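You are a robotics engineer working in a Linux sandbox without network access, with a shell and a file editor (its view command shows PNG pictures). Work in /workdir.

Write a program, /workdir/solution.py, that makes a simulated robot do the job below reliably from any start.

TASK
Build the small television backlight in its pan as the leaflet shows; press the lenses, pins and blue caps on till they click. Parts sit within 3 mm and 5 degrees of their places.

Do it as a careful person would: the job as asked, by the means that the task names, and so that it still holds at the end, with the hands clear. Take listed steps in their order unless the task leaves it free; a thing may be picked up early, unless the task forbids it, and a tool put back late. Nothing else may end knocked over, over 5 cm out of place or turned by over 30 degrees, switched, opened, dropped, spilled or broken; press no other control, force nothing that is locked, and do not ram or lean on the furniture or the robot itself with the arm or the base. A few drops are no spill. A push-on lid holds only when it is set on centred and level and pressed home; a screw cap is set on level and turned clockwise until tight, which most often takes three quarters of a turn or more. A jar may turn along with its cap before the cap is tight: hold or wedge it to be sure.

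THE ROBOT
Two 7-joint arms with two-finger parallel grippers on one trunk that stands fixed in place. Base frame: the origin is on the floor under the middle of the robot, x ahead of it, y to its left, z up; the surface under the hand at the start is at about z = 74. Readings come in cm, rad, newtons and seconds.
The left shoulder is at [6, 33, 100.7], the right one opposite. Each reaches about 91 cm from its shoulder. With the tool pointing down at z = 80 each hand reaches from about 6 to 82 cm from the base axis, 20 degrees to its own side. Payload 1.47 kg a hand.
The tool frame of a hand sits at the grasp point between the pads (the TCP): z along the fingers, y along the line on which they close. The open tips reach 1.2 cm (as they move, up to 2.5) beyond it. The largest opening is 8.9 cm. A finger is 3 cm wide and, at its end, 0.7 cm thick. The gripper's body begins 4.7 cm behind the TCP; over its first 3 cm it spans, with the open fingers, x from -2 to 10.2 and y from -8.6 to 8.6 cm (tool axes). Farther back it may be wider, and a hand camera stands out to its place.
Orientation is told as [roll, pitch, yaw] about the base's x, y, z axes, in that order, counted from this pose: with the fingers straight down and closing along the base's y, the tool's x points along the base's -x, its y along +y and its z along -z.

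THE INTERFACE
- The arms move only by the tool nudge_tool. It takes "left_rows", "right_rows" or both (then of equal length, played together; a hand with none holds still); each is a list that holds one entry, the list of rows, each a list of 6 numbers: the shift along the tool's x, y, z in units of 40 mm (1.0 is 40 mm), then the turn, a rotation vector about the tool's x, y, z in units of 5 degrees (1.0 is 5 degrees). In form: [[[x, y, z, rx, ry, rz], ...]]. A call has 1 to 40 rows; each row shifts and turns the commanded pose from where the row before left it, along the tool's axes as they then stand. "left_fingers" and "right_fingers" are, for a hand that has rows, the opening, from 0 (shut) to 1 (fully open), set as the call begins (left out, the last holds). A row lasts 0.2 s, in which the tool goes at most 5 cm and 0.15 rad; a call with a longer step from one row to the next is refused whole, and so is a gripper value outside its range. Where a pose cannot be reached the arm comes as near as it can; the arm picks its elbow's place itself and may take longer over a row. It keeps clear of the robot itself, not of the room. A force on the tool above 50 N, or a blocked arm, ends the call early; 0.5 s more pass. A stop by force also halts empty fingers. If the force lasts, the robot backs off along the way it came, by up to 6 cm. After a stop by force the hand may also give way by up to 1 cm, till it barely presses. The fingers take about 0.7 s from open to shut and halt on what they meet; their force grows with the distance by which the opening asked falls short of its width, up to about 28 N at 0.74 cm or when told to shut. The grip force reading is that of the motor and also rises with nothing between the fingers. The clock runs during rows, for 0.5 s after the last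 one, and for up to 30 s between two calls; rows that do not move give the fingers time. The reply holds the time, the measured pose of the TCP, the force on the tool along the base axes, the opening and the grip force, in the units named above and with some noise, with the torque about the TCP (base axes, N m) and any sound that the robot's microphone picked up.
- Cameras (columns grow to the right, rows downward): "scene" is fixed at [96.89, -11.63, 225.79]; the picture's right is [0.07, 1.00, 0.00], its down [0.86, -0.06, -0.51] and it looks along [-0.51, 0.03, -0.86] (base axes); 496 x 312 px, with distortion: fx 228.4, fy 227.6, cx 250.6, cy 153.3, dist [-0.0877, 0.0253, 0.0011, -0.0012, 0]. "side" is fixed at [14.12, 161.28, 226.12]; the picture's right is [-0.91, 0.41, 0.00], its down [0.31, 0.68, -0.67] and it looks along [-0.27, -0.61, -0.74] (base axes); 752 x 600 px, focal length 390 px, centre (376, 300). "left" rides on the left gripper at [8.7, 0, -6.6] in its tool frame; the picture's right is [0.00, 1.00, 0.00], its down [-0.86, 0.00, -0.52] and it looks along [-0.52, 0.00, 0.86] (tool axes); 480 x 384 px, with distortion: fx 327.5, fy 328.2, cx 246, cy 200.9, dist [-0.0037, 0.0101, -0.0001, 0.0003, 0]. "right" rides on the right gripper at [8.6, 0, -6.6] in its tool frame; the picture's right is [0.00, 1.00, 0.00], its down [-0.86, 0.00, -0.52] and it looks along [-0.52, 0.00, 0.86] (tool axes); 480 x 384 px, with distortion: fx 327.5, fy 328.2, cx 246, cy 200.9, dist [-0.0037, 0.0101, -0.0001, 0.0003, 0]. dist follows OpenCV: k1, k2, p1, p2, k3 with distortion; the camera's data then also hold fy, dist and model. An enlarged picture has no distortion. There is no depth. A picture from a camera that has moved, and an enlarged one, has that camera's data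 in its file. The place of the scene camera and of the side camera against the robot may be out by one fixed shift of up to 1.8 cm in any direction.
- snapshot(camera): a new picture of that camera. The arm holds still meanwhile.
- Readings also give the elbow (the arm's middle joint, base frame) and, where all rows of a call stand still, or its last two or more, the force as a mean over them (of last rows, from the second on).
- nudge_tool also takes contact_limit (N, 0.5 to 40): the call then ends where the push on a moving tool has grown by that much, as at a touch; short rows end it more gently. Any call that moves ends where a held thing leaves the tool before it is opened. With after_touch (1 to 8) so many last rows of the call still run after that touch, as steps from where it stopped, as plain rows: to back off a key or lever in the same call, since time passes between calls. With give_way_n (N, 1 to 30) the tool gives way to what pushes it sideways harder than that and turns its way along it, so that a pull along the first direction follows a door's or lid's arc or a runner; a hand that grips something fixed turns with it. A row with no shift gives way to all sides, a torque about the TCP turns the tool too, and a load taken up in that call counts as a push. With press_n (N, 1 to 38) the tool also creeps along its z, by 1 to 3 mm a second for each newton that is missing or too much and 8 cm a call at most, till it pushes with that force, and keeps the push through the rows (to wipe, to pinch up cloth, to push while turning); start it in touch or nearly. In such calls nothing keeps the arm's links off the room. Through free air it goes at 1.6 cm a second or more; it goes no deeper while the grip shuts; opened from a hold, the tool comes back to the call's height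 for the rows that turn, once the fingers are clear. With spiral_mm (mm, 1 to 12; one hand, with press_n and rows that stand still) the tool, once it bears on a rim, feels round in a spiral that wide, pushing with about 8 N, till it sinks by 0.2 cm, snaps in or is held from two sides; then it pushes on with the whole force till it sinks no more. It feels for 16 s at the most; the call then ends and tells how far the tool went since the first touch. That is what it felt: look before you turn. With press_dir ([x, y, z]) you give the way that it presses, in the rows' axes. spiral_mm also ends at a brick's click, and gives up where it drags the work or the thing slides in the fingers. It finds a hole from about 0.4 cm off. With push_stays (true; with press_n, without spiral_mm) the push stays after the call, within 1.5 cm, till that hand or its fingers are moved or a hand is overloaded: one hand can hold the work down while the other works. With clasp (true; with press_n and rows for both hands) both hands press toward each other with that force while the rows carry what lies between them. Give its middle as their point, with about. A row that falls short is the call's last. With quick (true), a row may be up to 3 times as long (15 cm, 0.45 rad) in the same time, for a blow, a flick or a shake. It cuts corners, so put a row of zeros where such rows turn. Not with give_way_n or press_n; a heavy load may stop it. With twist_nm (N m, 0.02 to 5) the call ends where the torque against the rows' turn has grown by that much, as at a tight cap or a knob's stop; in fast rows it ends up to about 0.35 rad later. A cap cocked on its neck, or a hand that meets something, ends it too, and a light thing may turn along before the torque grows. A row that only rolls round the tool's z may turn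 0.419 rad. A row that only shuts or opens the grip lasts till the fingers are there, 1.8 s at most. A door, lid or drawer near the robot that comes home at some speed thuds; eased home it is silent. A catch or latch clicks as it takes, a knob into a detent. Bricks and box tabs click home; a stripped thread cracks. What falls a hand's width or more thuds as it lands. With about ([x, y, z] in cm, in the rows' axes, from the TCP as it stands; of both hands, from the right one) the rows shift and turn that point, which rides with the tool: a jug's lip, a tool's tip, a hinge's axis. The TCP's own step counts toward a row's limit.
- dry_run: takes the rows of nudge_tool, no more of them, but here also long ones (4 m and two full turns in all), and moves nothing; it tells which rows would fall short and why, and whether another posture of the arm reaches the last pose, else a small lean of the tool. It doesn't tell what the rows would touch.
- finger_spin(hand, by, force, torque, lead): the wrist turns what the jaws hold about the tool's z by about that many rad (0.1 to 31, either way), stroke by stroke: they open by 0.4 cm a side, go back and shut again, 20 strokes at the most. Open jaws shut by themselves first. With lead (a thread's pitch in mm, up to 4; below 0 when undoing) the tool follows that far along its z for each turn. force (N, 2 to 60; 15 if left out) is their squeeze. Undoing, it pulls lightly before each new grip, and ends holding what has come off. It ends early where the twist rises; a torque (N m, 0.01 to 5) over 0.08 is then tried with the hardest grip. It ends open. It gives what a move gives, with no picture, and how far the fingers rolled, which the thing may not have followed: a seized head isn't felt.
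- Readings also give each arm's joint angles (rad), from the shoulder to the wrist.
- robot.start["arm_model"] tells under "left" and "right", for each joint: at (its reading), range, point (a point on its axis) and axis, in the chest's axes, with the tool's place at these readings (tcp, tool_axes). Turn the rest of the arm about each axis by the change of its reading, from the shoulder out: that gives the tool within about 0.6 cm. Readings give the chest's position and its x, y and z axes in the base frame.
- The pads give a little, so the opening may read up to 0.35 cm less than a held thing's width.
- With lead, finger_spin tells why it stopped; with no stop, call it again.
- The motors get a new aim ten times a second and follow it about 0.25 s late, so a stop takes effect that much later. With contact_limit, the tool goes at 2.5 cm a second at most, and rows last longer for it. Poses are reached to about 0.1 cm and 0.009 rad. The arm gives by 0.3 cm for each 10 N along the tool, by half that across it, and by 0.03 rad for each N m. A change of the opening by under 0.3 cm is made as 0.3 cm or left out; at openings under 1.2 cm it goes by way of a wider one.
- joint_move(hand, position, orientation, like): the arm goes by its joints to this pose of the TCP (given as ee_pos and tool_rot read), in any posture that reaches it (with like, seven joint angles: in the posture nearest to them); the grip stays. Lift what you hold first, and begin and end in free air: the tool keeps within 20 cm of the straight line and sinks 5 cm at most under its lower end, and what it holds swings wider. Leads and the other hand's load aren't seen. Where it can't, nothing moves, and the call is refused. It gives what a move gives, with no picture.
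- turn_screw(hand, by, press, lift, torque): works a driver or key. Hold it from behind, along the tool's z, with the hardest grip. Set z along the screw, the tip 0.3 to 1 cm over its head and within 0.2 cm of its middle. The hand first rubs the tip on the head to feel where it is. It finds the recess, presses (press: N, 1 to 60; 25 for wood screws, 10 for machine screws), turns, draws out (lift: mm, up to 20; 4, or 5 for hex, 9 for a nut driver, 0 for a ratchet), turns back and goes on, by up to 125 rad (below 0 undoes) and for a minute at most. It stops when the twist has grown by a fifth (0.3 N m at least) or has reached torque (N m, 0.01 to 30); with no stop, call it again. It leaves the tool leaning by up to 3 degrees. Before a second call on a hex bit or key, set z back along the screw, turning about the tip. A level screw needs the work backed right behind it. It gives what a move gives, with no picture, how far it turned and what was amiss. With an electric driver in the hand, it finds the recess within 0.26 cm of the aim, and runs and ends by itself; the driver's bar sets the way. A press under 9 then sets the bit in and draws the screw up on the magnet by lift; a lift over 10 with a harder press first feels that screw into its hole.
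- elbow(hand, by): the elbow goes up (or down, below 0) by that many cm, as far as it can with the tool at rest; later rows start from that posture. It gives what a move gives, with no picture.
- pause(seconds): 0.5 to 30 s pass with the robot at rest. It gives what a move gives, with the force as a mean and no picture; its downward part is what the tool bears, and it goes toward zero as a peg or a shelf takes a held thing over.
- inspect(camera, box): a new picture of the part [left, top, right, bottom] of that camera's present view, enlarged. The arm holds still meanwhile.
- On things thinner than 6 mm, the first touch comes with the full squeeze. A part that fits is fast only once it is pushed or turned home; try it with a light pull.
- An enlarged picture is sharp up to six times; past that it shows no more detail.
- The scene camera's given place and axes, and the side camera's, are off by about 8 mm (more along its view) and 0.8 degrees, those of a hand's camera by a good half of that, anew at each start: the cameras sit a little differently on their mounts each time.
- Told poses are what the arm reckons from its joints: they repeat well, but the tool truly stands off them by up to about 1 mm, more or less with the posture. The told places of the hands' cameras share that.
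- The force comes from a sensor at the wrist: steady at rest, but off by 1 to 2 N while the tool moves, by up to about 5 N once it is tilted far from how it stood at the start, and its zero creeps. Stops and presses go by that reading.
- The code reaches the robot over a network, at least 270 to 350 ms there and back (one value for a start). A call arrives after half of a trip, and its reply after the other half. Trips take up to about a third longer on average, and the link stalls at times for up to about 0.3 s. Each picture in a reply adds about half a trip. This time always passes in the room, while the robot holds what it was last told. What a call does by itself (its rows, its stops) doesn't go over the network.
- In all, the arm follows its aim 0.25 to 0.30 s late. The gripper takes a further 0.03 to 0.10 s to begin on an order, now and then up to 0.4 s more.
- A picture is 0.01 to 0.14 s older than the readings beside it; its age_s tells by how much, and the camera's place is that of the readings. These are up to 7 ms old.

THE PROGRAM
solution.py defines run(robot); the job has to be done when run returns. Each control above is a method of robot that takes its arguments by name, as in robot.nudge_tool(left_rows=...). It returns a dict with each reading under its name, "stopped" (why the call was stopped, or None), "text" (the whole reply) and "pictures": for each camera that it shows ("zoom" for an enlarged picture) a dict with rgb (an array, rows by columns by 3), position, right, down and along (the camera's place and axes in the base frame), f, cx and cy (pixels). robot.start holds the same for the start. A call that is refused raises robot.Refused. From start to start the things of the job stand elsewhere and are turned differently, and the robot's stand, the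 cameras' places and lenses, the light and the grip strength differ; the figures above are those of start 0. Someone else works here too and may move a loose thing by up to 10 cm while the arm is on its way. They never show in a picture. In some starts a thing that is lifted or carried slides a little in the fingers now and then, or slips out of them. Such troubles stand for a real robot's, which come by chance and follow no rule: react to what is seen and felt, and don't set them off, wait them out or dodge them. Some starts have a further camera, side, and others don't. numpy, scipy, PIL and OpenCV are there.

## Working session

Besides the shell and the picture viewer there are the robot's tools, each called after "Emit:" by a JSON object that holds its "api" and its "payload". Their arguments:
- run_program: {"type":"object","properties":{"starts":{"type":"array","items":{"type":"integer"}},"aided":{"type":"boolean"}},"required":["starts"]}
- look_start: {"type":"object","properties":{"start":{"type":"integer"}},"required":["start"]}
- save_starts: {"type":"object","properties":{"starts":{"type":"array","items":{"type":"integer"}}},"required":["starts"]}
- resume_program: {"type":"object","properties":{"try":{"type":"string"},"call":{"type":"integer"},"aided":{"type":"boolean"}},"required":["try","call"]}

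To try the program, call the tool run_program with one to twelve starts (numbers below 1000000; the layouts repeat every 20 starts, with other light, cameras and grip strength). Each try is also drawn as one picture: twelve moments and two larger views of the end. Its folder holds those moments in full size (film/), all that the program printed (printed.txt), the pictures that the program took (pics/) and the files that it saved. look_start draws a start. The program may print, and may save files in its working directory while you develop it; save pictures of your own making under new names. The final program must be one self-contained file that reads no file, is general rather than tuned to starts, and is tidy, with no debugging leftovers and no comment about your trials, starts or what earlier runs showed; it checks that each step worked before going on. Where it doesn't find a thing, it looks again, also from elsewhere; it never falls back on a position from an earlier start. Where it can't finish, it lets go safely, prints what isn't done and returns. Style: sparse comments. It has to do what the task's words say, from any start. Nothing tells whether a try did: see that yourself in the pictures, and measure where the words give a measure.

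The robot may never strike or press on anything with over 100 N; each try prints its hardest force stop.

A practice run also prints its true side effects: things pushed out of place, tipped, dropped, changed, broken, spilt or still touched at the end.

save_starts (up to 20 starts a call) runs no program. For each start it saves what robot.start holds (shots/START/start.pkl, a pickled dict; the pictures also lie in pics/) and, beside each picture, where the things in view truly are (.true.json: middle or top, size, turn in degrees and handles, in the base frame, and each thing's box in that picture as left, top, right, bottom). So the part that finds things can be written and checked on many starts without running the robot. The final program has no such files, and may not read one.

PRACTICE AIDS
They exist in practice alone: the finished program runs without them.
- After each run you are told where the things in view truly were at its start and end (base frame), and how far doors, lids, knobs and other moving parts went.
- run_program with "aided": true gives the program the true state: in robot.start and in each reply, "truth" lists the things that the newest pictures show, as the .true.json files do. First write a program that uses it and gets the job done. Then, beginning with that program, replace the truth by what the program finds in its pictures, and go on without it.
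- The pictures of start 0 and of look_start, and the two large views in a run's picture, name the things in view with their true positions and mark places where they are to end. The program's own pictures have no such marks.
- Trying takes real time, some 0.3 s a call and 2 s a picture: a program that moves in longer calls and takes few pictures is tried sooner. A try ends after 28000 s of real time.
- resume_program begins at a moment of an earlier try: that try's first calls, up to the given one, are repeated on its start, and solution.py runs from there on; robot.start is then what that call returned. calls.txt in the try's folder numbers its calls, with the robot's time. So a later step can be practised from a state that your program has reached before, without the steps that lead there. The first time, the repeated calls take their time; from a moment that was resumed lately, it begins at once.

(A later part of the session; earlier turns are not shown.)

```bash
cd /workdir && cat src/30_hand.py src/24_parts.py src/25_heights.py
```

```text
OPEN = 8.9


def tip_at(width):
    """How far the fingertips stand beyond the TCP at this opening."""
    return -2.85 + np.sqrt(5.4 ** 2 - (width / 2 - 0.95) ** 2)


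def hand_boxes(width):
    """The hand as boxes (low corner, high corner) in tool axes, the two finger plates first."""
    h, tip = width / 2, tip_at(width)
    halves = [((-1.5, h, tip - 4.0), (1.5, h + 0.76, tip)),
              ((-1.0, h, tip - 4.5), (1.0, h + 1.4, tip - 1.1)),
              ((-1.6, h, tip - 5.5), (1.6, h + 2.4, tip - 3.2)),
              ((-1.8, h, -5.5), (1.8, 5.5 + 0.35 * width, tip - 5.2))]
    boxes = [box for a, b in halves for box in ((a, b), ((a[0], -b[1], a[2]), (b[0], -a[1], b[2])))]
    boxes += [((-2.2, -6.0, -8.0), (2.2, 6.0, -4.7)), ((2.2, -4.6, -10.0), (10.4, 4.6, -4.7)),
              ((-4.0, -5.5, -24.0), (4.0, 5.5, -8.0))]
    return [(np.array(a, float), np.array(b, float)) for a, b in boxes]


@functools.lru_cache(None)
def hand_points(shut, wide):
    """Points on the hand while it closes from wide to shut: those near the fingertips, and the others."""
    boxes = hand_boxes(wide)
    tip = (tip_at(shut) + tip_at(wide)) / 2
    near = np.vstack([box_points(vec(-1.5, shut / 2 + 0.13, tip - 2.5), vec(1.5, wide / 2 + 0.76, tip), 0.22),
                      box_points(boxes[2][0] + (0, 0.76, 1.4), boxes[2][1], 0.3)])
    return np.vstack([near, near * vec(1, -1, 1)]), np.vstack([box_points(a, b, 1.1) for a, b in boxes[4:]])


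def open_fingers():
    h, tip = 4.44, 1.27
    one = np.vstack([line((1.5, h + 0.753, tip - 1.7), (1.5, h + 0.753, tip - 0.4), -1, step=0.16),
                     line((1.4, h + 0.62, tip - 0.12), (1.4, h + 0.28, tip - 0.12), -1, step=0.06),
                     line((0.9, h + 0.046, tip - 0.12), (-0.9, h + 0.046, tip - 0.12), -1, step=0.18),
                     line((-1.45, h - 0.007, tip - 0.7), (-1.45, h - 0.007, tip - 2.8), -1, step=0.2)])
    return Shape(one, one * vec(1, -1, 1, 1, -1, 1, -1, 1, 1, 1))


def attitude(rot):
    """The (az, tilt, roll) that aim turns into these axes."""
    az, tilt, roll = Rotation.from_matrix(rot @ np.diag([1.0, -1.0, -1.0])).as_euler("ZYX", degrees=True)
    return vec(az, -tilt, roll)


class Setback(Exception):
    """A step didn't work; the part is taken up afresh."""


class Cramped(Setback):
    """The fingers can't get at the part as it lies."""


class Lost(Setback):
    """The part has to be looked for."""

    def __init__(self, thing, why):
        super().__init__(why)
        self.thing = thing


class Arm:
    def __init__(self, robot, side):
        self.robot, self.side = robot, side
        self.sign = 1 if side == "left" else -1
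        self.shoulder = vec(*robot.start["chest position"]) + robot.start["arm_model"][side]["point"][0]
        self.clicked = self.dropped = False
        self.read(robot.start)
        self.goal = self.at
        self.asked = OPEN
        self.lens = View(robot.start["pictures"][side])
        self.mount = self.at.inv() @ self.lens.told
        self.fix, self.calibrated = Pose(), False
        self.load = self.hold = self.grasp = self.origin = None

    def read(self, reply):
        value = lambda name: np.array(reply[f"{self.side}_{name}"], float)
        rot = Rotation.from_euler("xyz", value("tool_rot")).as_matrix() @ np.diag([-1.0, 1.0, -1.0])
        self.at = Pose(value("ee_pos"), rot)
        self.width, self.force, self.joints = float(value("grip_width")), value("force"), value("joint angles")
        self.reply = reply
        self.dropped |= "left the tool" in (reply.get("stopped") or "")
        self.clicked |= any(row.startswith("heard") and ("snap" in row or "click" in row) for row in reply["text"].splitlines())

    @property
    def eye(self):
        return self.mount @ self.fix

    def bearing(self, p):
        return heading(p - self.shoulder)

    def posture(self, p, rot):
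        """For many tool poses, with the elbow up: the reach to spare, the wrist's place, its bend and its twist."""
        z, dot = rot[:, :, 2], lambda a, b: np.sum(a * b, axis=1, keepdims=True)
        hub = p - 24.68 * z
        fore = unit(hub - self.shoulder)
        for k in range(3):
            ahead = unit(fore - dot(fore, z) * z)
            d = hub - 7.6 * ahead - self.shoulder
            span = np.sqrt(dot(d, d))
            slack = 64.89 - span[:, 0] if k == 0 else slack
            along = np.clip((span ** 2 + 29.76 ** 2 - 35.12 ** 2) / (2 * span), -29.76, 29.76)
            fore = unit(d - along * d / span - np.sqrt(29.76 ** 2 - along ** 2) * unit(UP - d * d[:, 2:] / span ** 2))
        bend = np.degrees(np.arccos(np.clip(dot(fore, z)[:, 0], -1, 1)))
        twist = np.degrees(np.arctan2(dot(ahead, rot[:, :, 1]), dot(ahead, rot[:, :, 0]))[:, 0])
        return slack, self.shoulder + d, bend, twist

    def strain(self, p, rot):
        """How awkward each of these tool poses is; infinite where the arm can't take it."""
        slack, _, bend, twist = self.posture(p, rot)
        cost = (twist / 110) ** 4 + 0.4 * np.maximum(4 - slack, 0) + 0.08 * np.maximum(22 - bend, 0)
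        return np.where((slack > 0.8) & (np.abs(twist) < 145), cost, np.inf)

    def clearance(self, heights, tool, shut, wide):
        """By how much the hand stands clear above everything at this pose."""
        near, far = hand_points(round(shut, 1), round(wide, 1))
        gap = heights.gap(tool(near))
        if gap < -2.5:
            return gap
        wrist = self.posture(tool.p[None], tool.R[None])[1] + disc(5.0, -5.5)[::151]
        return min(gap, heights.gap(tool(far), True) - 0.3, heights.gap(wrist, True) - 1.0)

    def play(self, poses, width=None, rest=0, **options):
        """Runs the tool through the poses, one a row; returns whether it got to the end."""
        if width is not None:
            self.asked = width
            options[f"{self.side}_fingers"] = float(np.clip(width / OPEN, 0, 1))
        poses = list(poses) + [poses[-1] if poses else self.goal] * rest
        for k in range(0, len(poses), 40):
            part = poses[k:k + 40]
            steps = [a.inv() @ b for a, b in zip([self.goal] + part, part)]
            rows = [np.r_[step.p / 4, np.degrees(rotvec_of(step.R)) / 5].tolist() for step in steps]
            self.read(self.robot.nudge_tool(**{f"{self.side}_rows": [rows]}, **options))
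            self.goal = part[-1]
            if self.reply["stopped"] or "press_n" in options or "out of reach" in self.reply["text"]:
                self.goal = self.at
                return False
        if norm(self.at.p - self.goal.p) > 0.3 and norm(self.force) < 3.5:
            self.goal = self.at
        return True

    def path(self, start, end, step=4.0, pivot=None):
        """Poses from start to end; the pivot (tool axes) goes straight and the wrist turns its safe way round."""
        pivot = vec(0, 0, 2.5) if pivot is None else pivot
        a, b = attitude(start.R), attitude(end.R)
        for angles, pose in ((a, start), (b, end)):
            bearing = self.bearing(pose.p)
            angles[0] = bearing + wrap(angles[0] - bearing)
        p, q = start(pivot), end(pivot)
        n = int(max(1, np.ceil(norm(q - p) / step), np.ceil(np.abs(b - a).sum() / 7.5)))
        rots = [(t, aim(*(a + t * (b - a)))) for t in np.arange(1, n + 1) / n]
        return [Pose(p + t * (q - p) - rot @ pivot, rot) for t, rot in rots]

    def move(self, *poses, step=4.0, pivot=None, **options):
        ends = (self.goal,) + poses
        return self.play([p for a, b in zip(ends, poses) for p in self.path(a, b, step, pivot)], **options)

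    def settle(self, pose, points, tolerance):
        """Takes out what the arm falls short of the pose by, as felt at these points of the tool."""
        point = points.mean(0)
        for gain in (0.9, 0.7, 0.5, 0.5):
            miss, twist = pose(point) - self.at(point), rotvec_of(pose.R @ self.at.R.T)
            misses = np.abs(pose(points) - self.at(points)).max(0)
            if norm(miss) > 1.0 or norm(misses[:2]) < tolerance and misses[2] < 0.15:
                break
            rot = turn(gain * twist) @ self.goal.R
            self.play([Pose(self.goal(point) + gain * miss - rot @ point, rot)])

    def lower(self, depth, step, limit, sway=0.0):
        """Goes down, circling by the sway, till the depth or a touch; returns whether it touched."""
        n = max(1, int(np.ceil(depth / step)))
        start = self.goal
        rows = [start.shifted(rot_z(50 * k) @ EX * sway * min(1, k / 3, (n - k) / 3) - depth * k / n * UP) for k in range(1, n + 1)]
        return not self.play(rows, contact_limit=limit)

    @property
    def down(self):
        """The way to push for an upright force; its slant makes up for the one at which the arm gives."""
        return unit(-UP - 0.36 * unit(flat(self.at.p - self.shoulder)))

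    def press(self, force, rows, poses=(), **options):
        self.play(poses, rest=rows, press_n=force, press_dir=(self.down @ self.goal.R).tolist(), **options)

    def circle(self, radius):
        """Circles ever wider under a light push, so that a peg and its hole find each other."""
        start = self.goal
        self.press(2.5, 2, [start.shifted(rot_z(60 * k) @ EX * radius * min(1, k / 14, (24 - k) / 3)) for k in range(1, 25)])

    def click(self):
        self.press(30, 5)
        print("      pressed", self.force, self.at.p)  # DEV
        self.press(1.5, 4)

    def rise(self, height, step=1.0):
        self.move(self.goal.shifted(height * UP), step=step)

    def grip(self, width):
        self.play([], width=width, rest=3 + int(abs(width - self.width) / 2.5))

    def take(self, thing, grasp):
        self.load, self.hold, self.grasp = thing, self.at.inv() @ thing.pose, grasp
        self.origin, self.held_width, self.dropped = self.at, self.width, False

    def release(self, spare):
        self.load = None
        self.grip(self.width + spare)

    def check_load(self):
        if self.load and (self.dropped or self.width < min(self.held_width, self.grasp.width) - 0.45):
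            thing, self.load = self.load, None
            thing.pose = self.at @ self.hold
            raise Lost(thing, "it slipped out of the fingers")

    def is_at(self, pose):
        return norm(self.at.p - pose.p) < 0.7 and norm(rotvec_of(self.at.R @ pose.R.T)) < 0.05

    def unwind(self, pose):
        """Goes to the pose by the joints, with the elbow up and the wrist untwisted."""
        bearing = self.bearing(pose.p)
        twist = wrap(attitude(pose.R)[0] - bearing)
        like = [-self.sign * np.radians(bearing), 0.2, 0.0, 2.0, 0.0, 0.8, self.sign * np.radians(twist)]
        rpy = Rotation.from_matrix(pose.R @ np.diag([-1.0, 1.0, -1.0])).as_euler("xyz")
        self.read(self.robot.joint_move(hand=self.side, position=pose.p.tolist(), orientation=rpy.tolist(),
                                        like=[float(v) for v in like]))
        self.goal = self.at

    def picture(self, points=None, margin=0.0):
        """A new view, enlarged about the points if there are any."""
        if points is None:
            pic = self.robot.snapshot(camera=self.side)["pictures"][self.side]
        else:
            lens = self.lens
            q = (self.at @ self.eye).inv()(np.reshape(points, (-1, 3)))
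            uv, pad = lens.pixels(q), margin * lens.f[0] / max(q[:, 2].min(), 5)
            size = lens.size * np.clip(np.max((np.ptp(uv, axis=0) + 2 * pad) / lens.size), 1 / 6, 1)
            low = np.clip((uv.min(0) + uv.max(0) - size) / 2, 0, lens.size - size)
            box = [int(round(v)) for v in (*low, *(low + size))]
            pic = self.robot.inspect(camera=self.side, box=box)["pictures"]["zoom"]
        view = View(pic, self.fix)
        view.tool = view.told @ self.mount.inv()
        self.mask(view)
        return view

    def mask(self, view):
        view.hidden[:] = 0
        for low, high in hand_boxes(self.width)[:8]:
            view.cover((view.pose @ self.eye.inv())(box_points(low - 0.02, high + 0.02, 9.0)))

    def calibrate(self, views):
        """Finds how the camera truly sits from the outline of the open fingers in these views."""
        fingers = open_fingers()
        for view in views:
            view.hidden[:] = 0
        scene = lambda x: [(v, (self.mount @ Pose().stepped(x)).inv(), fingers) for v in views[:4]]
        x, traces, _ = align(scene, [0.35, 0.35, 0.7, 0.008, 0.008, 0.008], (1.8, 0.4, 0.15, 0.1), 3000)
        score = support(traces)[0]
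        if score > 0.55:
            self.fix, self.calibrated = Pose().stepped(x), True
        for view in views:
            view.pose = view.told @ self.fix
            self.mask(view)

    def facing(self, point, az, tilt, distance, low=0.0):
        """The tool pose from which the camera sees the point at this distance, low degrees under its middle."""
        rot = aim(az, tilt)
        ray = self.eye.R @ vec(0, np.sin(np.radians(low)), np.cos(np.radians(low)))
        return Pose(point - rot @ (self.eye.p + distance * ray), rot)
FLOOR, BED, SOCKET, RIM, POST_TOP = 0.3, 0.55, 0.8, 2.7, 4.7
BEDS = (-6.4, 0.0, 6.4)
LEDS = [(u, v) for u in BEDS for v in (-2.7, 2.7)]
PEGS = [(u, v) for u in BEDS for v in (-4.5, 4.5)]
SOCKETS = [(-3.2, 0.0), (3.2, 0.0)]
POSTS = [(u, v) for u in (-10.6, 10.6) for v in (-6.6, 6.6)]
STANDS = [(u, v) for u in (-10.0, -6.0, -2.0) for v in (-2.5, 2.5)]


def slab(a, b, z, x=0.0, y=0.0):
    """Points that cover a level oblong."""
    u, v = np.meshgrid(np.linspace(-a, a, int(a / 0.035) + 2), np.linspace(-b, b, int(b / 0.035) + 2))
    return np.c_[u.ravel() + x, v.ravel() + y, np.zeros(u.size) + z]


@functools.lru_cache(None)
def disc(r, z, x=0.0, y=0.0):
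    points = slab(r, r, z)
    return points[np.hypot(points[:, 0], points[:, 1]) <= r] + (x, y, 0)


def border(a, b, width, z):
    points = slab(a, b, z)
    return points[(np.abs(points[:, 0]) >= a - width) | (np.abs(points[:, 1]) >= b - width)]


def spun(profile):
    heights = np.arange(profile[0][1], profile[-1][1] + 0.01, 0.06)
    radii = np.interp(heights, [z + 1e-4 * k for k, (_, z) in enumerate(profile)], [r for r, _ in profile])
    return np.vstack([disc(r + 0.02, z) for r, z in zip(radii, heights)])


def walls(corners, low, high):
    """The outline that upright walls show; what they bound lies to the left of the way round the corners."""
    rows = []
    for a, b in zip(corners, corners[1:] + corners[:1]):
        out = unit(np.cross(vec(*b, 0) - vec(*a, 0), UP))
        rows += [line((*a, high), (*b, high), 0, -out), line((*a, low), (*b, low), 0, out)]
    return np.vstack(rows)


class Kind:
    """A kind of thing: its edges, points that cover it, and the height at which it is searched for."""

    def __init__(self, name, shape, solid, level=0.0, period=180):
        self.name, self.shape, self.solid, self.level, self.period = name, shape, np.vstack(solid), level, period
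        self.hull = box_points(self.solid.min(0) * vec(1, 1, 0) + min(0, self.solid[:, 2].min()) * UP, self.solid.max(0), 99)
        self.middle = self.hull.mean(0)
        self.round = isinstance(shape, Revolved)
        rows = shape.rows[:, :3]
        rows = rows if self.round else np.vstack([rows, self.solid[::max(7, len(self.solid) // 300)]])
        self.underside = rows if self.round else rows * vec(1, 1, 0)
        self.outside = np.vstack([rows, self.underside])


def round_kind(name, profile, plain=False):
    return Kind(name, Revolved(profile, plain), [spun(profile)], profile[-1][1] / 2)


def reflector_solid():
    points = slab(9.87, 5.87, 0)
    inside = np.minimum(9.87 - np.abs(points[:, 0]), 5.87 - np.abs(points[:, 1]))
    points[:, 2] = np.clip(2.0 - 2.05 * inside, 0.1, 1.78)
    return points


def diffuser_outline():
    half = [(-10.3, -7.12), (10.3, -7.12), (10.3, -6.3), (11.12, -6.3), (11.12, -1.22), (13.32, -1.22),
            (13.32, 1.22), (11.12, 1.22), (11.12, 6.3), (10.3, 6.3)]
    return half + [(-x, -y) for x, y in half]


RIM_EDGES = np.vstack([loop(oblong(11.27, 7.27), RIM - 0.01), loop(oblong(10.01, 6.01), RIM - 0.01, -1)])
BED_EDGES = np.vstack([loop(oblong(0.51, 5.0, u), BED - 0.01) for u in BEDS]
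                      + [ring(u, v, SOCKET, 0.21, -1, 8) for u, v in SOCKETS])
PAN = Kind("pan", Shape(RIM_EDGES, BED_EDGES),
           [slab(10, 6, FLOOR), border(11.3, 7.3, 1.3, RIM)] + [slab(0.5, 5.0, BED, u) for u in BEDS]
           + [disc(0.6, SOCKET, *p) for p in SOCKETS] + [disc(0.18, 1.1, *p) for p in PEGS]
           + [disc(0.27, POST_TOP, *p) for p in POSTS], RIM)
STRIP = Kind("strip", Shape(loop(oblong(5.096, 0.896), 0.16, step=0.25),
                            *[ring(u, 0, 0.16, 0.23, -1, 8) for u in (-4.5, 4.5)],
                            *[ring(u, 0, 0.17, 0.21, 0, 8) for u in (-1.2, 1.2)],
                            *[ring(u, 0, 0.2, 0.245, 0, 8) for u in (-2.7, 2.7)]),
             [slab(5.1, 0.9, 0.16), disc(0.25, 0.3, -2.7), disc(0.25, 0.3, 2.7)], 0.8)
REFLECTOR = Kind("reflector", Shape(loop(oblong(9.87, 5.87), 1.77),
                                    *[ring(u, v, 0.11, 1.01, 0, 20) for u, v in LEDS],
                                    *[ring(u, v, 0.11, 0.35, -1, 8) for u, v in PEGS],
                                    *[ring(u, v, 0.11, 0.31, -1, 8) for u, v in SOCKETS]),
                 [reflector_solid()], 1.77)
DIFFUSER = Kind("diffuser", Shape(loop(diffuser_outline(), 0.15, step=0.25)),
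                [slab(11.1, 6.3, 0.2), slab(10.3, 7.1, 0.2), slab(13.3, 1.2, 0.2)], 2.15)
BLOCK = Kind("block under the diffuser", DIFFUSER.shape, [slab(9.5, 5.5, 0.0)])
FRAME = Kind("frame", Shape(walls(oblong(11.4, 7.4), 0.01, 0.88), walls(oblong(9.8, 5.8)[::-1], 0.01, 0.88),
                            *[ring(u, v, 0.88, 0.3, -1, 10) for u, v in POSTS]), [border(11.4, 7.4, 1.6, 0.9)], 0.87)
BOARD = Kind("peg board", Shape(loop(oblong(12.46, 4.97), 0.78), *[ring(2.0, v, 1.1, 0.65, -1, 12) for v in (-2.5, 2.5)],
                                *[ring(u, v, 0.96, 0.2, -1, 5) for u in (6.0, 10.0) for v in (-2.5, 2.5)]),
             [slab(12.5, 5, 0.8)] + [disc(0.65, 1.4, *p) for p in STANDS + [(2.0, -2.5), (2.0, 2.5)]]
             + [disc(0.2, 1.5, u, v) for u in (6.0, 10.0) for v in (-2.5, 2.5)], 0.8, 360)
REST = Kind("strip rest", Shape(loop(oblong(7.96, 4.96), 0.72), *[loop(oblong(7.46, 0.36, 0, v), 1.52) for v in (-4.0, 4.0)]),
            [slab(8, 5, 0.8)] + [slab(7.5, 0.37, 1.6, 0, v) for v in (-4.0, 4.0)], 0.8)
LENS_PROFILE = [(0.88, 0.0), (0.88, 0.6), (0.72, 0.79)]
LENS = Kind("lens", Clear(LENS_PROFILE, [(0.88, 0.6, 0), (0.88, 0.0, 0), (0.38, 0.03, 1), (0.29, 0.23, 1)],
                          [(0.88, 0.6, 0), (0.88, 0.0, 0), (0.48, 0.85, 1), (0.32, 0.1, 1)]), [spun(LENS_PROFILE)], 0.4)
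CAP = round_kind("cap", [(0.65, 0.0), (0.65, 1.08), (0.54, 1.19)], plain=True)
PIN_PROFILE = [(0.096, -0.48), (0.2, -0.33), (0.2, 0.0), (0.7, 0.0), (0.7, 0.13), (0.42, 0.13), (0.42, 1.07),
               (0.39, 1.07), (0.07, 1.72)]
PIN, PIN_HEAD, PIN_FOOT = [round_kind("pin", part) for part in (PIN_PROFILE, PIN_PROFILE[3:], PIN_PROFILE[:5])]
STRIP_FRONT = Shape(STRIP.shape.rows * vec(1, 1, 1, 1, 1, 1, 0, 1, 1, 1))
STRIP_BACK = Shape(STRIP_FRONT.rows[:-32])
OVERTURN = Pose(0.16 * UP, rot_x(180))


def exposed(kind, rot):
    """What shows of a part: an upright pin hangs in a gap by its flange."""
    if kind is PIN and abs(rot[2, 2]) > 0.97:
        return PIN_HEAD if rot[2, 2] > 0 else PIN_FOOT
    return kind
AREA = (vec(30.0, -82.0), vec(100.0, 56.0))
CELL = 0.1


def grid(step, z):
    x, y = np.meshgrid(*[a + step * np.arange(round((b - a) / step)) for a, b in zip(*AREA)], indexing="ij")
    return np.stack([x, y, np.full_like(x, z)], -1)


def cells(points):
    last = np.round((AREA[1] - AREA[0]) / CELL) - 1
    k = np.clip(np.round((np.asarray(points)[..., :2] - AREA[0]) / CELL), 0, last).astype(int)
    return k[..., 0], k[..., 1]


def swell(field, radius):
    return cv2.dilate(field, cv2.getStructuringElement(cv2.MORPH_ELLIPSE, (2 * int(round(radius / CELL)) + 1,) * 2))


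class Thing:
    def __init__(self, kind, pose):
        self.kind, self.pose = kind, pose
        self.seat = None
        self.views, self.missed, self.stops, self.tries = [], [], [], 0
        self.measured = self.cramped = False

    @property
    def middle(self):
        return self.pose(self.kind.middle)


class Heights:
    """How high things stand over each spot of the bench."""

    def __init__(self, ground, things):
        self.z = ground.copy()
        for thing in things:
            points = thing.pose(thing.kind.solid)
            tops = np.maximum(points[:, 2], ground[cells(points)] + 0.08)
            np.maximum.at(self.z, cells(points), tops.astype(np.float32))
        self.close, self.wide = swell(self.z, 0.1), swell(self.z, 0.7)

    def at(self, points):
        return self.z[cells(points)]

    def gap(self, points, wide=False):
        return float(np.min(points[:, 2] - (self.wide if wide else self.close)[cells(points)]))

    def shade(self, view, table):
        """The pixels of a view that show something standing on the bench."""
        h, w = view.rgb.shape[:2]
        rays = view.rays(np.stack(np.meshgrid(np.arange(0.5, w, 2), np.arange(0.5, h, 2)), -1))
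        mask = np.zeros(rays.shape[:2], bool)
        for z in table + vec(0.04, 0.7, 1.2, 1.7, 2.15, 2.65, 3.7, 4.6):
            mask |= self.close[cells(view.pose.p + rays * (z - view.pose.p[2]) / np.minimum(rays[..., 2:], -1e-3))] >= z
        return cv2.resize(cv2.dilate(mask.astype(np.uint8), np.ones((2, 2), np.uint8)), (w, h)) > 0
```

```bash
cd /workdir && cat src/26_survey.py; cat dev/p_dev.py
```

```text
def plan_views(views, step, z, blur=0.0):
    """Each view laid flat at height z: its colours, where it has any, and where it looks the most steeply."""
    points = grid(step, z)
    layers, slants = [], []
    for view in views:
        uv = view.project(points)
        valid = view.holds(uv, 1) & ((points - view.pose.p) @ view.pose.axis > 5)
        valid = cv2.erode(valid.astype(np.uint8), np.ones((5, 5), np.uint8)) > 0
        layers.append((view.sample(uv, blur), valid))
        slants.append(np.where(valid, np.linalg.norm((points - view.pose.p)[..., :2], axis=-1), 1e3))
    steepest = np.argmin(slants, axis=0)
    return [(image, valid, valid & (steepest == k)) for k, (image, valid) in enumerate(layers)]


def peaks(score, radius, count, floor):
    score = score.astype(np.float32)
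    top = (score >= cv2.dilate(score, np.ones((2 * radius + 1,) * 2, np.uint8))) & (score > floor)
    return sorted(map(tuple, np.argwhere(top)), key=lambda k: -score[k])[:count]


def outlines(views, kind, table, count, hue=(0.5, 0.35, 0.15), step=0.2):
    """Places and turns at which the kind's outline shows best in this hue."""
    z = table + kind.level
    slope = np.zeros(grid(step, z).shape[:2] + (2,), np.float32)
    for image, _, mine in plan_views(views, step, z, 0.8):
        grey = image @ np.float32(hue)
        slope[mine] = np.stack([cv2.Sobel(grey, cv2.CV_32F, *d, scale=0.25) for d in ((0, 1), (1, 0))], -1)[mine]
    slope /= np.sqrt(np.sum(slope ** 2, -1, keepdims=True) + 8.0 ** 2)
    ways = [np.maximum(slope @ np.float32([np.cos(a), np.sin(a)]), 0) ** 4 for a in np.arange(24) * np.pi / 12]
    ways += [np.maximum(ways[k], ways[(k + 12) % 24]) for k in range(24)]
    pad, (nx, ny) = int(16 / step), slope.shape[:2]
    ways = [np.pad(cv2.blur(cv2.dilate(w, np.ones((3, 3), np.uint8)), (3, 3)), pad) for w in ways]
    rows = kind.shape.edges(1e3 * UP)
    rows = rows[::max(1, len(rows) // 90)]
    best, turns = np.zeros((nx, ny), np.float32), np.zeros((nx, ny))
    for yaw in np.arange(0, kind.period, 3.0):
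        cells = np.round(rows[:, :3] @ rot_z(yaw).T / step).astype(int) + pad
        bins = np.round((np.degrees(np.arctan2(rows[:, 4], rows[:, 3])) + yaw + np.where(rows[:, 6] < 0, -90, 90)) / 15)
        score = np.zeros((nx, ny), np.float32)
        for (i, j, _), k in zip(cells, bins.astype(int) % 24 + 24 * (rows[:, 6] == 0)):
            score += ways[k][i:i + nx, j:j + ny]
        turns[score > best] = yaw
        best = np.maximum(best, score)
    return [lying(*(AREA[0] + step * np.array(k)), table, turns[k]) for k in peaks(best / len(rows), 4, count, 0.2)]


def showing(views, kind, pose, count=4):
    """The views that show the most of a thing, the nearest first."""
    corners = pose(np.vstack([kind.hull, kind.middle]))
    shares = [np.mean(v.holds(v.project(corners))) for v in views]
    order = sorted(range(len(views)), key=lambda k: norm(views[k].pose.p - pose.p) - 20 * shares[k])
    return [views[k] for k in order if shares[k] > 0.3][:count]


def find_large(views, kind, table, taken=()):
    """The best fit of a large kind, away from the places that others have taken."""
    found = []
    for guess in [g for g in outlines(views, kind, table, 16) if all(norm(flat(g.p - p)) > 6 for p in taken)][:6]:
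        for base in (2.0, 0.0) if kind is DIFFUSER else (0.0,):
            near = showing(views, kind, guess.shifted(base * UP))
            if near:
                p = near[0].at_height(near[0].project(guess.p + kind.level * UP), table + kind.level - (kind is DIFFUSER) * (2 - base))
                found.append(fit(near, kind.shape, Pose(flat(p) + (table + base) * UP, guess.R),
                                 (0.5, 0.5, 0.1, 0.4, 0.4, 2.5), (0.9, 0.35, 0.15)))
    return sorted([pose for pose in found if pose.score > 0.5 and pose.seen > 0.4], key=lambda pose: -pose.score)[:1]


YELLOW, BLUE, WHITE = vec(0.5, 0.5, -1.0), vec(-1.0, 0.0, 1.0), vec(0.55, 0.0, 0.45)


def spots(view, hue, radius, z, floor, spare=0, skip=None):
    """Pixels that stand out in this hue against a ring round them, of which so many twelfths may be alike."""
    scale = view.f[0] / norm(view.at_height(view.c, z) - view.pose.p)
    shrink = min(1.0, 10.0 / (radius * scale))
    image = cv2.resize(view.rgb, None, fx=shrink, fy=shrink, interpolation=cv2.INTER_AREA)
    r = radius * scale * shrink
    field = cv2.GaussianBlur(np.log(image.astype(np.float32) + 10) @ np.float32(hue), (0, 0), 0.12 * r)
    pad, (h, w) = int(r) + 1, field.shape
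    if skip is not None and not skip.all():
        skip = cv2.resize(skip.astype(np.uint8), (w, h)) > 0
        field[skip] = np.median(field[~skip])
    wide = np.pad(field, pad, mode="edge")
    offsets = [np.round(pad + r * vec(np.cos(a), np.sin(a))).astype(int) for a in np.arange(12) * np.pi / 6]
    excess = field - np.sort([wide[i:i + h, j:j + w] for i, j in offsets], axis=0)[-1 - spare]
    score = cv2.GaussianBlur(np.maximum(excess, 0), (0, 0), 0.15 * r)
    found = [((vec(j, i) + 0.5) / shrink - 0.5, float(score[i, j])) for i, j in peaks(score, int(0.4 * r), 60, floor)]
    return [(uv, strength) for uv, strength in found if view.holds(uv, 2)]


def circles(view, radius, z, floor):
    """Pixels round which an edge, however faint, runs at this radius."""
    r = radius * view.f[0] / norm(view.at_height(view.c, z) - view.pose.p)
    grey = cv2.GaussianBlur(np.log(view.rgb.astype(np.float32) + 30).mean(2), (0, 0), 0.7)
    slope = np.stack([cv2.Sobel(grey, cv2.CV_32F, *d) for d in ((1, 0), (0, 1))], -1)
    size = np.linalg.norm(slope, axis=-1, keepdims=True)
    slope /= np.hypot(size, 1.5 * np.median(size) + 0.01)
    pad, (h, w), score = int(1.2 * r) + 1, grey.shape, 0
    for way in ring(0, 0, 0, 1, n=24)[:, :2].astype(np.float32):
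        across = np.pad((slope @ way) ** 12, pad)
        corners = np.round(pad + r * np.outer((0.93, 1.0, 1.07), way)).astype(int)
        score = score + np.max([across[i:i + h, j:j + w] for j, i in corners], axis=0) / 24
    return [(vec(j, i), float(score[i, j])) for i, j in peaks(score, int(0.6 * r), 30, floor) if view.holds(vec(j, i), 2)]


def tint(views, points, hue):
    """The mean hue at each of the points, over the views that show it."""
    total, count = 0, 0
    for view in views:
        uv = view.project(points)
        total = total + np.log(view.sample(uv[None], 0.5)[0] + 10) @ hue * view.holds(uv)
        count = count + view.holds(uv)
    return np.where(count > 0, total / np.maximum(count, 1), np.nan)


def lit(views, pose):
    """How many of a strip's two LEDs stand out in yellow."""
    yellow = tint(views, pose([(u + d, 0, 0.25) for u in (-2.7, 2.7) for d in (0, -0.7, 0.7)]), YELLOW).reshape(2, 3)
    return int(np.sum(yellow[:, 0] - np.fmax(yellow[:, 1], yellow[:, 2]) > 0.2))


def shows_back(views, pose):
    """Whether a plain cream band lies here, unlike the ground on either side of it."""
    rows = [pose([(u, v, 0.16) for u in np.arange(-4, 4.1, 0.2)]) for v in (0, -0.6, 0.6, -1.35, 1.35)]
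    bands = [tint(views, points, YELLOW) for points in rows]
    own, seen = np.fmax(bands[1], bands[2]), np.isfinite(bands[0] + bands[1] + bands[2])
    if seen.sum() < 23 or np.sum(bands[0] - own > 0.2) > 1 or not -0.1 < np.median(own[seen]) < 0.3:
        return False
    steps = [np.nanmedian(np.r_[bands[0] - side, 0]) for side in bands[3:]]
    return np.nanmedian(tint(views, rows[0], WHITE)) > 4.9 and all(step > 0.05 or step < -0.15 for step in steps)


def led_pairs(views, table):
    guesses = []
    for view in views:
        leds = [(view.at_height(uv, table + 1.0), s) for uv, s in spots(view, YELLOW, 0.55, table + 1.0, 0.15, 1)]
        for k, (a, first) in enumerate(leds):
            for b, second in leds[:k]:
                if 4.2 < norm(b - a) < 6.2:
                    guess = Pose((a + b) / 2, rot_z(heading(b - a)))
                    guess.score, guess.view = min(first, second), view
                    guesses.append(guess)
    return distinct(guesses, 0.6, 8)


def find_strips(views, table):
    guesses = led_pairs(views, table)
    for guess in outlines(views, STRIP, table, 12):
        guess = guess.shifted(STRIP.level * UP)
        guesses += [guess] if showing(views, STRIP, guess) else []
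    found = []
    for guess in guesses:
        near = showing(views, STRIP, guess, 3) or [guess.view]
        source, fits = getattr(guess, "view", near[0]), []
        for z in (0.0, 0.7, 1.5):
            p = source.at_height(source.project(guess.p), table + z + 0.2) - 0.2 * UP
            pose = fit(near, STRIP.shape, Pose(p, guess.R), (0.3, 0.3, 0.4, 10, 10, 3), (0.7, 0.35, 0.2, 0.12))
            pose.lit = lit(near, pose)
            if pose.lit and pose.p[2] > table - 0.4 and pose.score > 0.7 - 0.2 * pose.lit:
                pose.score += 0.3 * (pose.lit - 2)
                fits.append(pose)
        found += fits
    sure = distinct([pose for pose in found if pose.lit == 2], 1.0, 15)
    return distinct(sure + [p for p in found if all(norm(flat(p.p - q.p)) > 2.2 for q in sure)], 1.0, 15)


def find_overturned_strips(views, table):
    found = []
    for guess in outlines(views, STRIP, table, 10, 4 * YELLOW) + outlines(views, STRIP, table, 10):
        near = showing(views, STRIP, guess, 3)
        for z in (0.1, 0.8, 1.7) if near else ():
            p = near[0].at_height(near[0].project(guess.p + STRIP.level * UP), table + z + 0.2) - 0.2 * UP
            pose = fit(near, STRIP_BACK, Pose(p, guess.R), (0.4, 0.4, 0.4, 10, 10, 3), (0.8, 0.35, 0.2, 0.12))
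            if pose.score > 0.58 and pose.p[2] > table - 0.4 and shows_back(near, pose):
                found.append(overturned(pose))
    return distinct(found, 2.5)


def overturned(pose):
    other = pose @ OVERTURN
    other.score = pose.score
    return other


def find_covered_strips(views, table, heights):
    """Strips of which only a part shows between other things."""
    open_views = [copy.copy(view) for view in views]
    for view in open_views:
        view.hidden = view.hidden | heights.shade(view, table)
    found = []
    for guess in outlines(views, STRIP, table, 60):
        near = showing(open_views, STRIP, guess, 3)
        if near and np.mean(heights.at(guess(STRIP.solid)) > table + 0.05) < 0.75:
            pose = fit(near, STRIP.shape, guess, (0.5, 0.5, 0.05, 1, 1, 3), (0.9, 0.35, 0.15))
            middle, sides = [pose([(u, v, 0.16) for u in np.arange(-5, 5, 0.3) for v in (-half, half)]) for half in (0.55, 1.3)]
            steps = tint(near, middle, WHITE) - tint(near, sides, WHITE)
            cream = (steps > 0.25) & (tint(near, middle, YELLOW) > -0.1)
            if pose.score > 0.55 and cream.sum() > max(12, 0.8 * np.isfinite(steps).sum()):
                found.append(pose)
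    return distinct(found, 2.0)


def distinct(poses, apart, turned=180):
    kept = []
    for pose in sorted(poses, key=lambda p: -p.score):
        if all(norm(flat(pose.p - q.p)) > apart or abs(wrap(pose.yaw - q.yaw, 180)) > turned for q in kept):
            kept.append(pose)
    return kept


def bare_bench(views, table):
    """Where some view shows the bench's own colour, which has less red than anything that stands on it."""
    bare = np.zeros(grid(2 * CELL, table).shape[:2], bool)
    for image, valid, _ in plan_views(views, 2 * CELL, table, 1.0):
        red = np.log((image[..., 0] + 10) / (image[..., 1] + 10))
        if valid.any():
            bare |= valid & (red < np.percentile(red[valid], 15) + 0.11) & (image[..., 1] > 35)
    return cv2.resize(bare.astype(np.uint8), None, fx=2, fy=2, interpolation=cv2.INTER_NEAREST)


def stances(kind):
    """Turns from which to start the fit of a round part."""
    leans = {PIN: (0, 40, 75, 106, 180), LENS: (0, 25, 55, 90, 125, 155, 180), CAP: (0, 90, 180)}[kind]
    return [rot_z(az) @ rot_y(lean) for lean in leans for az in (range(0, 360, 30) if lean % 180 else (0,))]


def resting(kind, rot, point, z):
    """The pose with the part's middle over the point and its lowest spot at height z."""
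    r, h = exposed(kind, rot).shape.r, exposed(kind, rot).shape.z
    low = np.min(h * rot[2, 2] - r * np.sqrt(max(0.0, 1 - rot[2, 2] ** 2)))
    return Pose(vec(*(point - rot @ kind.middle)[:2], z - low), rot)


def silhouette(view, kind, pose):
    mask = np.zeros(view.rgb.shape[:2], np.uint8)
    rings = [view.project(pose(ring(0, 0, z, r)[:, :3])) for r, z in zip(kind.shape.r, kind.shape.z)]
    for a, b in zip(rings, rings[1:]):
        cv2.fillConvexPoly(mask, cv2.convexHull(np.round(np.clip(8 * np.vstack([a, b]), -3e4, 3e4)).astype(np.int32)), 1, shift=3)
    return mask


def overlap(views, kind, pose):
    """How well the part's silhouette matches a patch of its own colour; white in the shade shows by its want of blue."""
    shares = []
    for view in views:
        inside = silhouette(view, exposed(kind, pose.R), pose)
        reach = int(0.4 * view.f[0] / norm(pose.p - view.pose.p)) + 1
        about = cv2.dilate(inside, np.ones((2 * reach + 1,) * 2, np.uint8)) > view.hidden
        inside = inside[about] > 0
        if inside.sum() > 20 and (~inside).sum() > 20:
            values = np.log(view.rgb[about] + 10.0) @ np.transpose([BLUE] if kind is CAP else [WHITE, -BLUE])
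            own, other = np.percentile(values[inside], 60, axis=0), np.median(values[~inside], axis=0)
            patch = values > other + np.maximum(0.4 * (own - other), 0.08)
            shares.append(np.max(patch[inside].sum(0) / (inside.sum() + patch[~inside].sum(0))))
    return float(np.mean(shares)) if shares else 0.0


def likeness(views, kind, pose):
    """How sure a fit of a round part is; a clear lens on a white ground shows by its edges alone."""
    patch = overlap(views, kind, pose)
    return float(np.sqrt(pose.score * (max(patch, pose.score) if kind is LENS and pale(views, pose(kind.middle)) else patch)))


def pale(views, point):
    """Whether the spot is about as bright as the brightest round it, as a hole or the bench is not."""
    inside, outside = [tint(views, point + ring(0, 0, 0, r)[:, :3], WHITE) for r in (0.6, 1.25)]
    return np.nanmedian(np.r_[inside, -9]) > np.nanpercentile(np.r_[outside, -9], 70) - 0.3


def fit_round(views, kind, point, base, known=None):
    """The best pose of a round part that the first view shows at this point, resting at about this height."""
    uv, fits = views[0].project(point), []
    for rot in stances(kind):
        shown = exposed(kind, rot)
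        pose = resting(kind, rot, point, base)
        pose = resting(kind, rot, views[0].at_height(uv, pose(shown.middle)[2]), base)
        lean = 0.5 if abs(rot[2, 2]) > 0.99 else 8.0
        fits.append(fit(views[:2], shown.shape, pose, (0.2, 0.2, 0.1, lean, lean, 10), (0.45, 0.2), 120))
    fits = sorted(fits, key=lambda f: -f.score)[:5] + ([] if known is None else [known])
    fits = [fit(views, exposed(kind, f.R).shape, f, (0.1, 0.1, 0.1, 3, 3, 5), (0.2, 0.1), 120) for f in fits]
    for pose in fits:
        pose.score = likeness(views, kind, pose)
    return max(fits, key=lambda f: f.score)


def sighted(view, uv, heights, table):
    """The middle of a round part that shows at this pixel and rests on what is known to stand there."""
    ray = view.at_height(np.tile(uv, (40, 1)), table + 0.6 + np.linspace(3.9, 0, 40)[:, None])
    return ray[np.argmax(np.r_[ray[:-1, 2] - 0.6 <= heights.at(ray[:-1]), True])]


def round_guesses(views, kind, heights, table, shaded):
    """Spots that have a round kind's size and hue, the clearest first; shaded leaves out what is known."""
    guesses = []
    hue, radius = (BLUE, 1.15) if kind is CAP else (WHITE, 1.5)
    for view in views:
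        skip = (view.hidden > 0) | (shaded and heights.shade(view, table))
        for uv, strength in spots(view, hue, radius, table + 0.6, 0.14, 3, skip):
            guess = Pose(view.at_height(uv, table + 0.6) if shaded else sighted(view, uv, heights, table))
            guess.score, guess.view = strength, view
            guesses.append(guess)
    return distinct(guesses, 0.8)


def faint_lenses(views, heights, table):
    """Where a lens may lie on a white ground; only a close look can tell."""
    seen = [(sighted(view, uv, heights, table), score, view) for view in views for uv, score in circles(view, 0.9, table + 1.2, 0.36)]
    guesses = []
    for point, score, view in seen:
        guess = Pose(point - 0.6 * UP)
        guess.score = 0.3 + 0.3 * score + 0.05 * min(2, sum(v is not view and norm(flat(p - point)) < 0.6 for p, _, v in seen))
        if guess.score > 0.5 and pale([view], point):
            guesses.append(guess)
    return distinct(guesses, 0.8)


def find_on_stands(views, board):
    """The lenses that sit on their stands on the peg board."""
    found = []
    for u, v in STANDS + [(2.0, -2.5), (2.0, 2.5)]:
        guess = Pose(board((u, v, 1.4)))
        near = showing(views, LENS, guess, 3)
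        pose = fit(near, LENS.shape, guess, (0.2, 0.2, 0.05, 0, 0, 0), (0.35, 0.15)) if near else None
        if pose and overlap(near, LENS, pose) > 0.5:
            found.append(pose)
    return found
import pickle, os, time, traceback
np.set_printoptions(precision=2, suppress=True, linewidth=200)
PATIENCE, MINUTES = 10, 70
KINDS = {k.name: k for k in list(COUNTS) + [BLOCK]}


class Proxy:
    def __init__(self, robot):
        self._r, self.n, self.start, self.Refused, self.k, self.cams = robot, 0, robot.start, robot.Refused, 0, []

    def __getattr__(self, name):
        def call(**kw):
            self.n += 1
            self.t0 = self.__dict__.get("t0", time.time())
            if time.time() - self.t0 > 60 * MINUTES or self.n > self.__dict__.get("n0", 0) + 1700:
                raise SystemError("dev time cap")
            r = getattr(self._r, name)(**kw)
            if name in ("snapshot", "inspect"):
                self.k += 1
                self.truth = r.get("truth")
                print(f"         (pic {self.k} call {self.n})")
            else:
                more = [l for l in r["text"].splitlines() if not l.startswith(("left_", "right_", "chest ", "time:", "stops so far")) and "joints allow" not in l and "changed by as much" not in l and l.strip()]
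                if more:
                    print(f"         ({name} {self.n}: {more})"[:400])
            return r
        return call


P2 = lambda p: None if p is None else (p.p, p.R)
Q2 = lambda t: None if t is None else Pose(*t)


def checkpoint(self):
    b = self.bench
    if any(a.load for a in self.arms):
        return
    state = dict(n=self.robot.n, things=[(t.kind.name, P2(t.pose), P2(t.seat), t.tries, [P2(m) for m in t.missed]) for t in b.things],
                 maps=(b.table, b.bare, b.covered, b.ground.astype(np.float16)), busy=self.busy and self.busy.side, start=self.start0,
                 arms=[(P2(a.fix), P2(a.goal), P2(a.at), a.width, a.asked, a.joints) for a in self.arms])
    import gzip
    pickle.dump(state, gzip.open(f"state_{self.robot.n}.pkl", "wb", 1))
    self.idle = getattr(self, "idle", 0) + 1 if getattr(self, "done", -1) == sum(t.seat is not None for t in b.things) else 0
    self.done = sum(t.seat is not None for t in b.things)
    if self.idle >= PATIENCE:
        raise SystemError("dev abort")
    print(f"## checkpoint {self.robot.n} t {max(a.reply.get('time', 0) for a in self.arms):.0f} done {self.done}")


Job.checkpoint = checkpoint
_picture = Arm.picture


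def picture(self, *a, **k):
    v = _picture(self, *a, **k)
    v.k = self.robot.k
    self.robot.cams.append((self.robot.k, self.side, P2(v.pose), P2(v.tool), v.f, v.c, v.dist, self.width))
    pickle.dump(self.robot.cams, open("cams.pkl", "wb"))
    return v


Arm.picture = picture
_remeasure, MEASURED, JOB = remeasure, [], []
NAMES = dict(lens="round lens", pin="support pin", cap="blue push cap", strip="strip")


def true_near(kind, p):
    truth = [t for t in JOB[0].robot.__dict__.get("truth") or [] if NAMES.get(kind.name, kind.name) in t["name"] and "centre" in t]
    t = min(truth, key=lambda t: norm(np.array(t["centre"]) - p), default=None)
    return t and (t["centre"], t.get("tilt"), t.get("yaw"))


def remeasure(thing, heights, *more):
    found, t = _remeasure(thing, heights, *more), true_near(thing.kind, thing.middle)
    MEASURED.append((thing.kind.name, [v.k for v in thing.views], P2(thing.pose), P2(found), t,
                     [(o.kind.name, P2(o.pose)) for o in JOB[0].bench.things if o is not thing]))
    pickle.dump(MEASURED, open("measured.pkl", "wb"))
    if t and (found is None or norm(found(thing.kind.middle) - t[0]) > 0.25 or abs(angle(found.axis, UP) - t[1]) > 12):
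        print("      TRUE", t)
    return found


_search = Crew.search


def search(self, kind, about=None):
    ok = _search(self, kind, about)
    if ok and self.robot.__dict__.get("truth"):
        t = self.bench.all(kind)[-1]
        true = true_near(kind, t.middle)
        if not true or norm(t.middle - true[0]) > 0.7:
            print("      TRUE?", true, about is not None and true_near(kind, about))
    return ok


Crew.search = search
_play, DROPS = Arm.play, {}


def play(self, poses, width=None, rest=0, **options):
    poses = list(poses)
    rng = DROPS.setdefault("rng", np.random.default_rng(int(1e4 * abs(self.shoulder.sum() + self.mount.p.sum())) + self.robot.n))
    if self.load and len(poses) > 5 and not options and DROPS.get(self.load.kind.name, 0) > 0 and rng.random() < DROPS.get("p", 0.4):
        DROPS[self.load.kind.name] -= 1
        _play(self, poses[:rng.integers(len(poses) // 2, len(poses) + 1)])
        print("   DEV DROP at", self.at(self.hold.p))
        _play(self, [], width=self.width + 1.2, rest=3)
        _play(self, [], width=0, rest=3)
        self.dropped = True
        return False
    return _play(self, poses, width, rest, **options)


Arm.play = play


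def restore(robot, path):
    import gzip
    s = pickle.load(gzip.open(path, "rb"))
    robot.start, robot.n, robot.n0 = s["start"], s["n"], s["n"]
    job = Job(robot)
    b = job.bench
    b.table, b.bare, b.covered, ground = s["maps"]
    b.level[:] = b.table
    b.ground = np.where(ground > b.table + 0.2, ground, b.table).astype(np.float32)
    for name, pose, seat, tries, missed in s["things"]:
        t = Thing(KINDS[name], Q2(pose))
        t.seat, t.tries, t.missed = Q2(seat), tries, [Q2(m) for m in missed]
        b.things.append(t)
    for a, (fix, goal, at, a.width, a.asked, a.joints) in zip(job.arms, s["arms"]):
        a.fix, a.goal, a.at, a.calibrated = Q2(fix), Q2(goal), Q2(at), True
        if a.side == s["busy"]:
            job.busy = a
    job.start0 = s["start"]
    return job


def run(robot):
    robot = Proxy(robot)
    if RESUME:
        job = restore(robot, RESUME)
        JOB.append(job)
    else:
        job = Job(robot)
        JOB.append(job)
        job.start0 = {k: v for k, v in robot.start.items() if k != "truth"}
        job.start0["pictures"] = {k: robot.start["pictures"][k] for k in ("left", "right")}
        job.survey()
        print([(t.kind.name, t.pose.p.round(1).tolist()) for t in job.bench.things if t.kind in (STRIP, PIN, CAP)], {k.name: job.bench.missing(k) for k in COUNTS if job.bench.missing(k)})
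        job.checkpoint()
    try:
        for kind in STEPS:
            if kind.name in ONLY or not ONLY:
                if kind is DIFFUSER and job.free_seats(kind):
                    job.clear_rim()
                if not job.install(kind):
                    break
        job.park()
    except SystemError as e:
        print(e)
    except Exception:
        print(traceback.format_exc())
    print("\n" * 3 + " " * 2600 + "END", {k.name: len(job.free_seats(k)) for k in STEPS if job.free_seats(k)})
```

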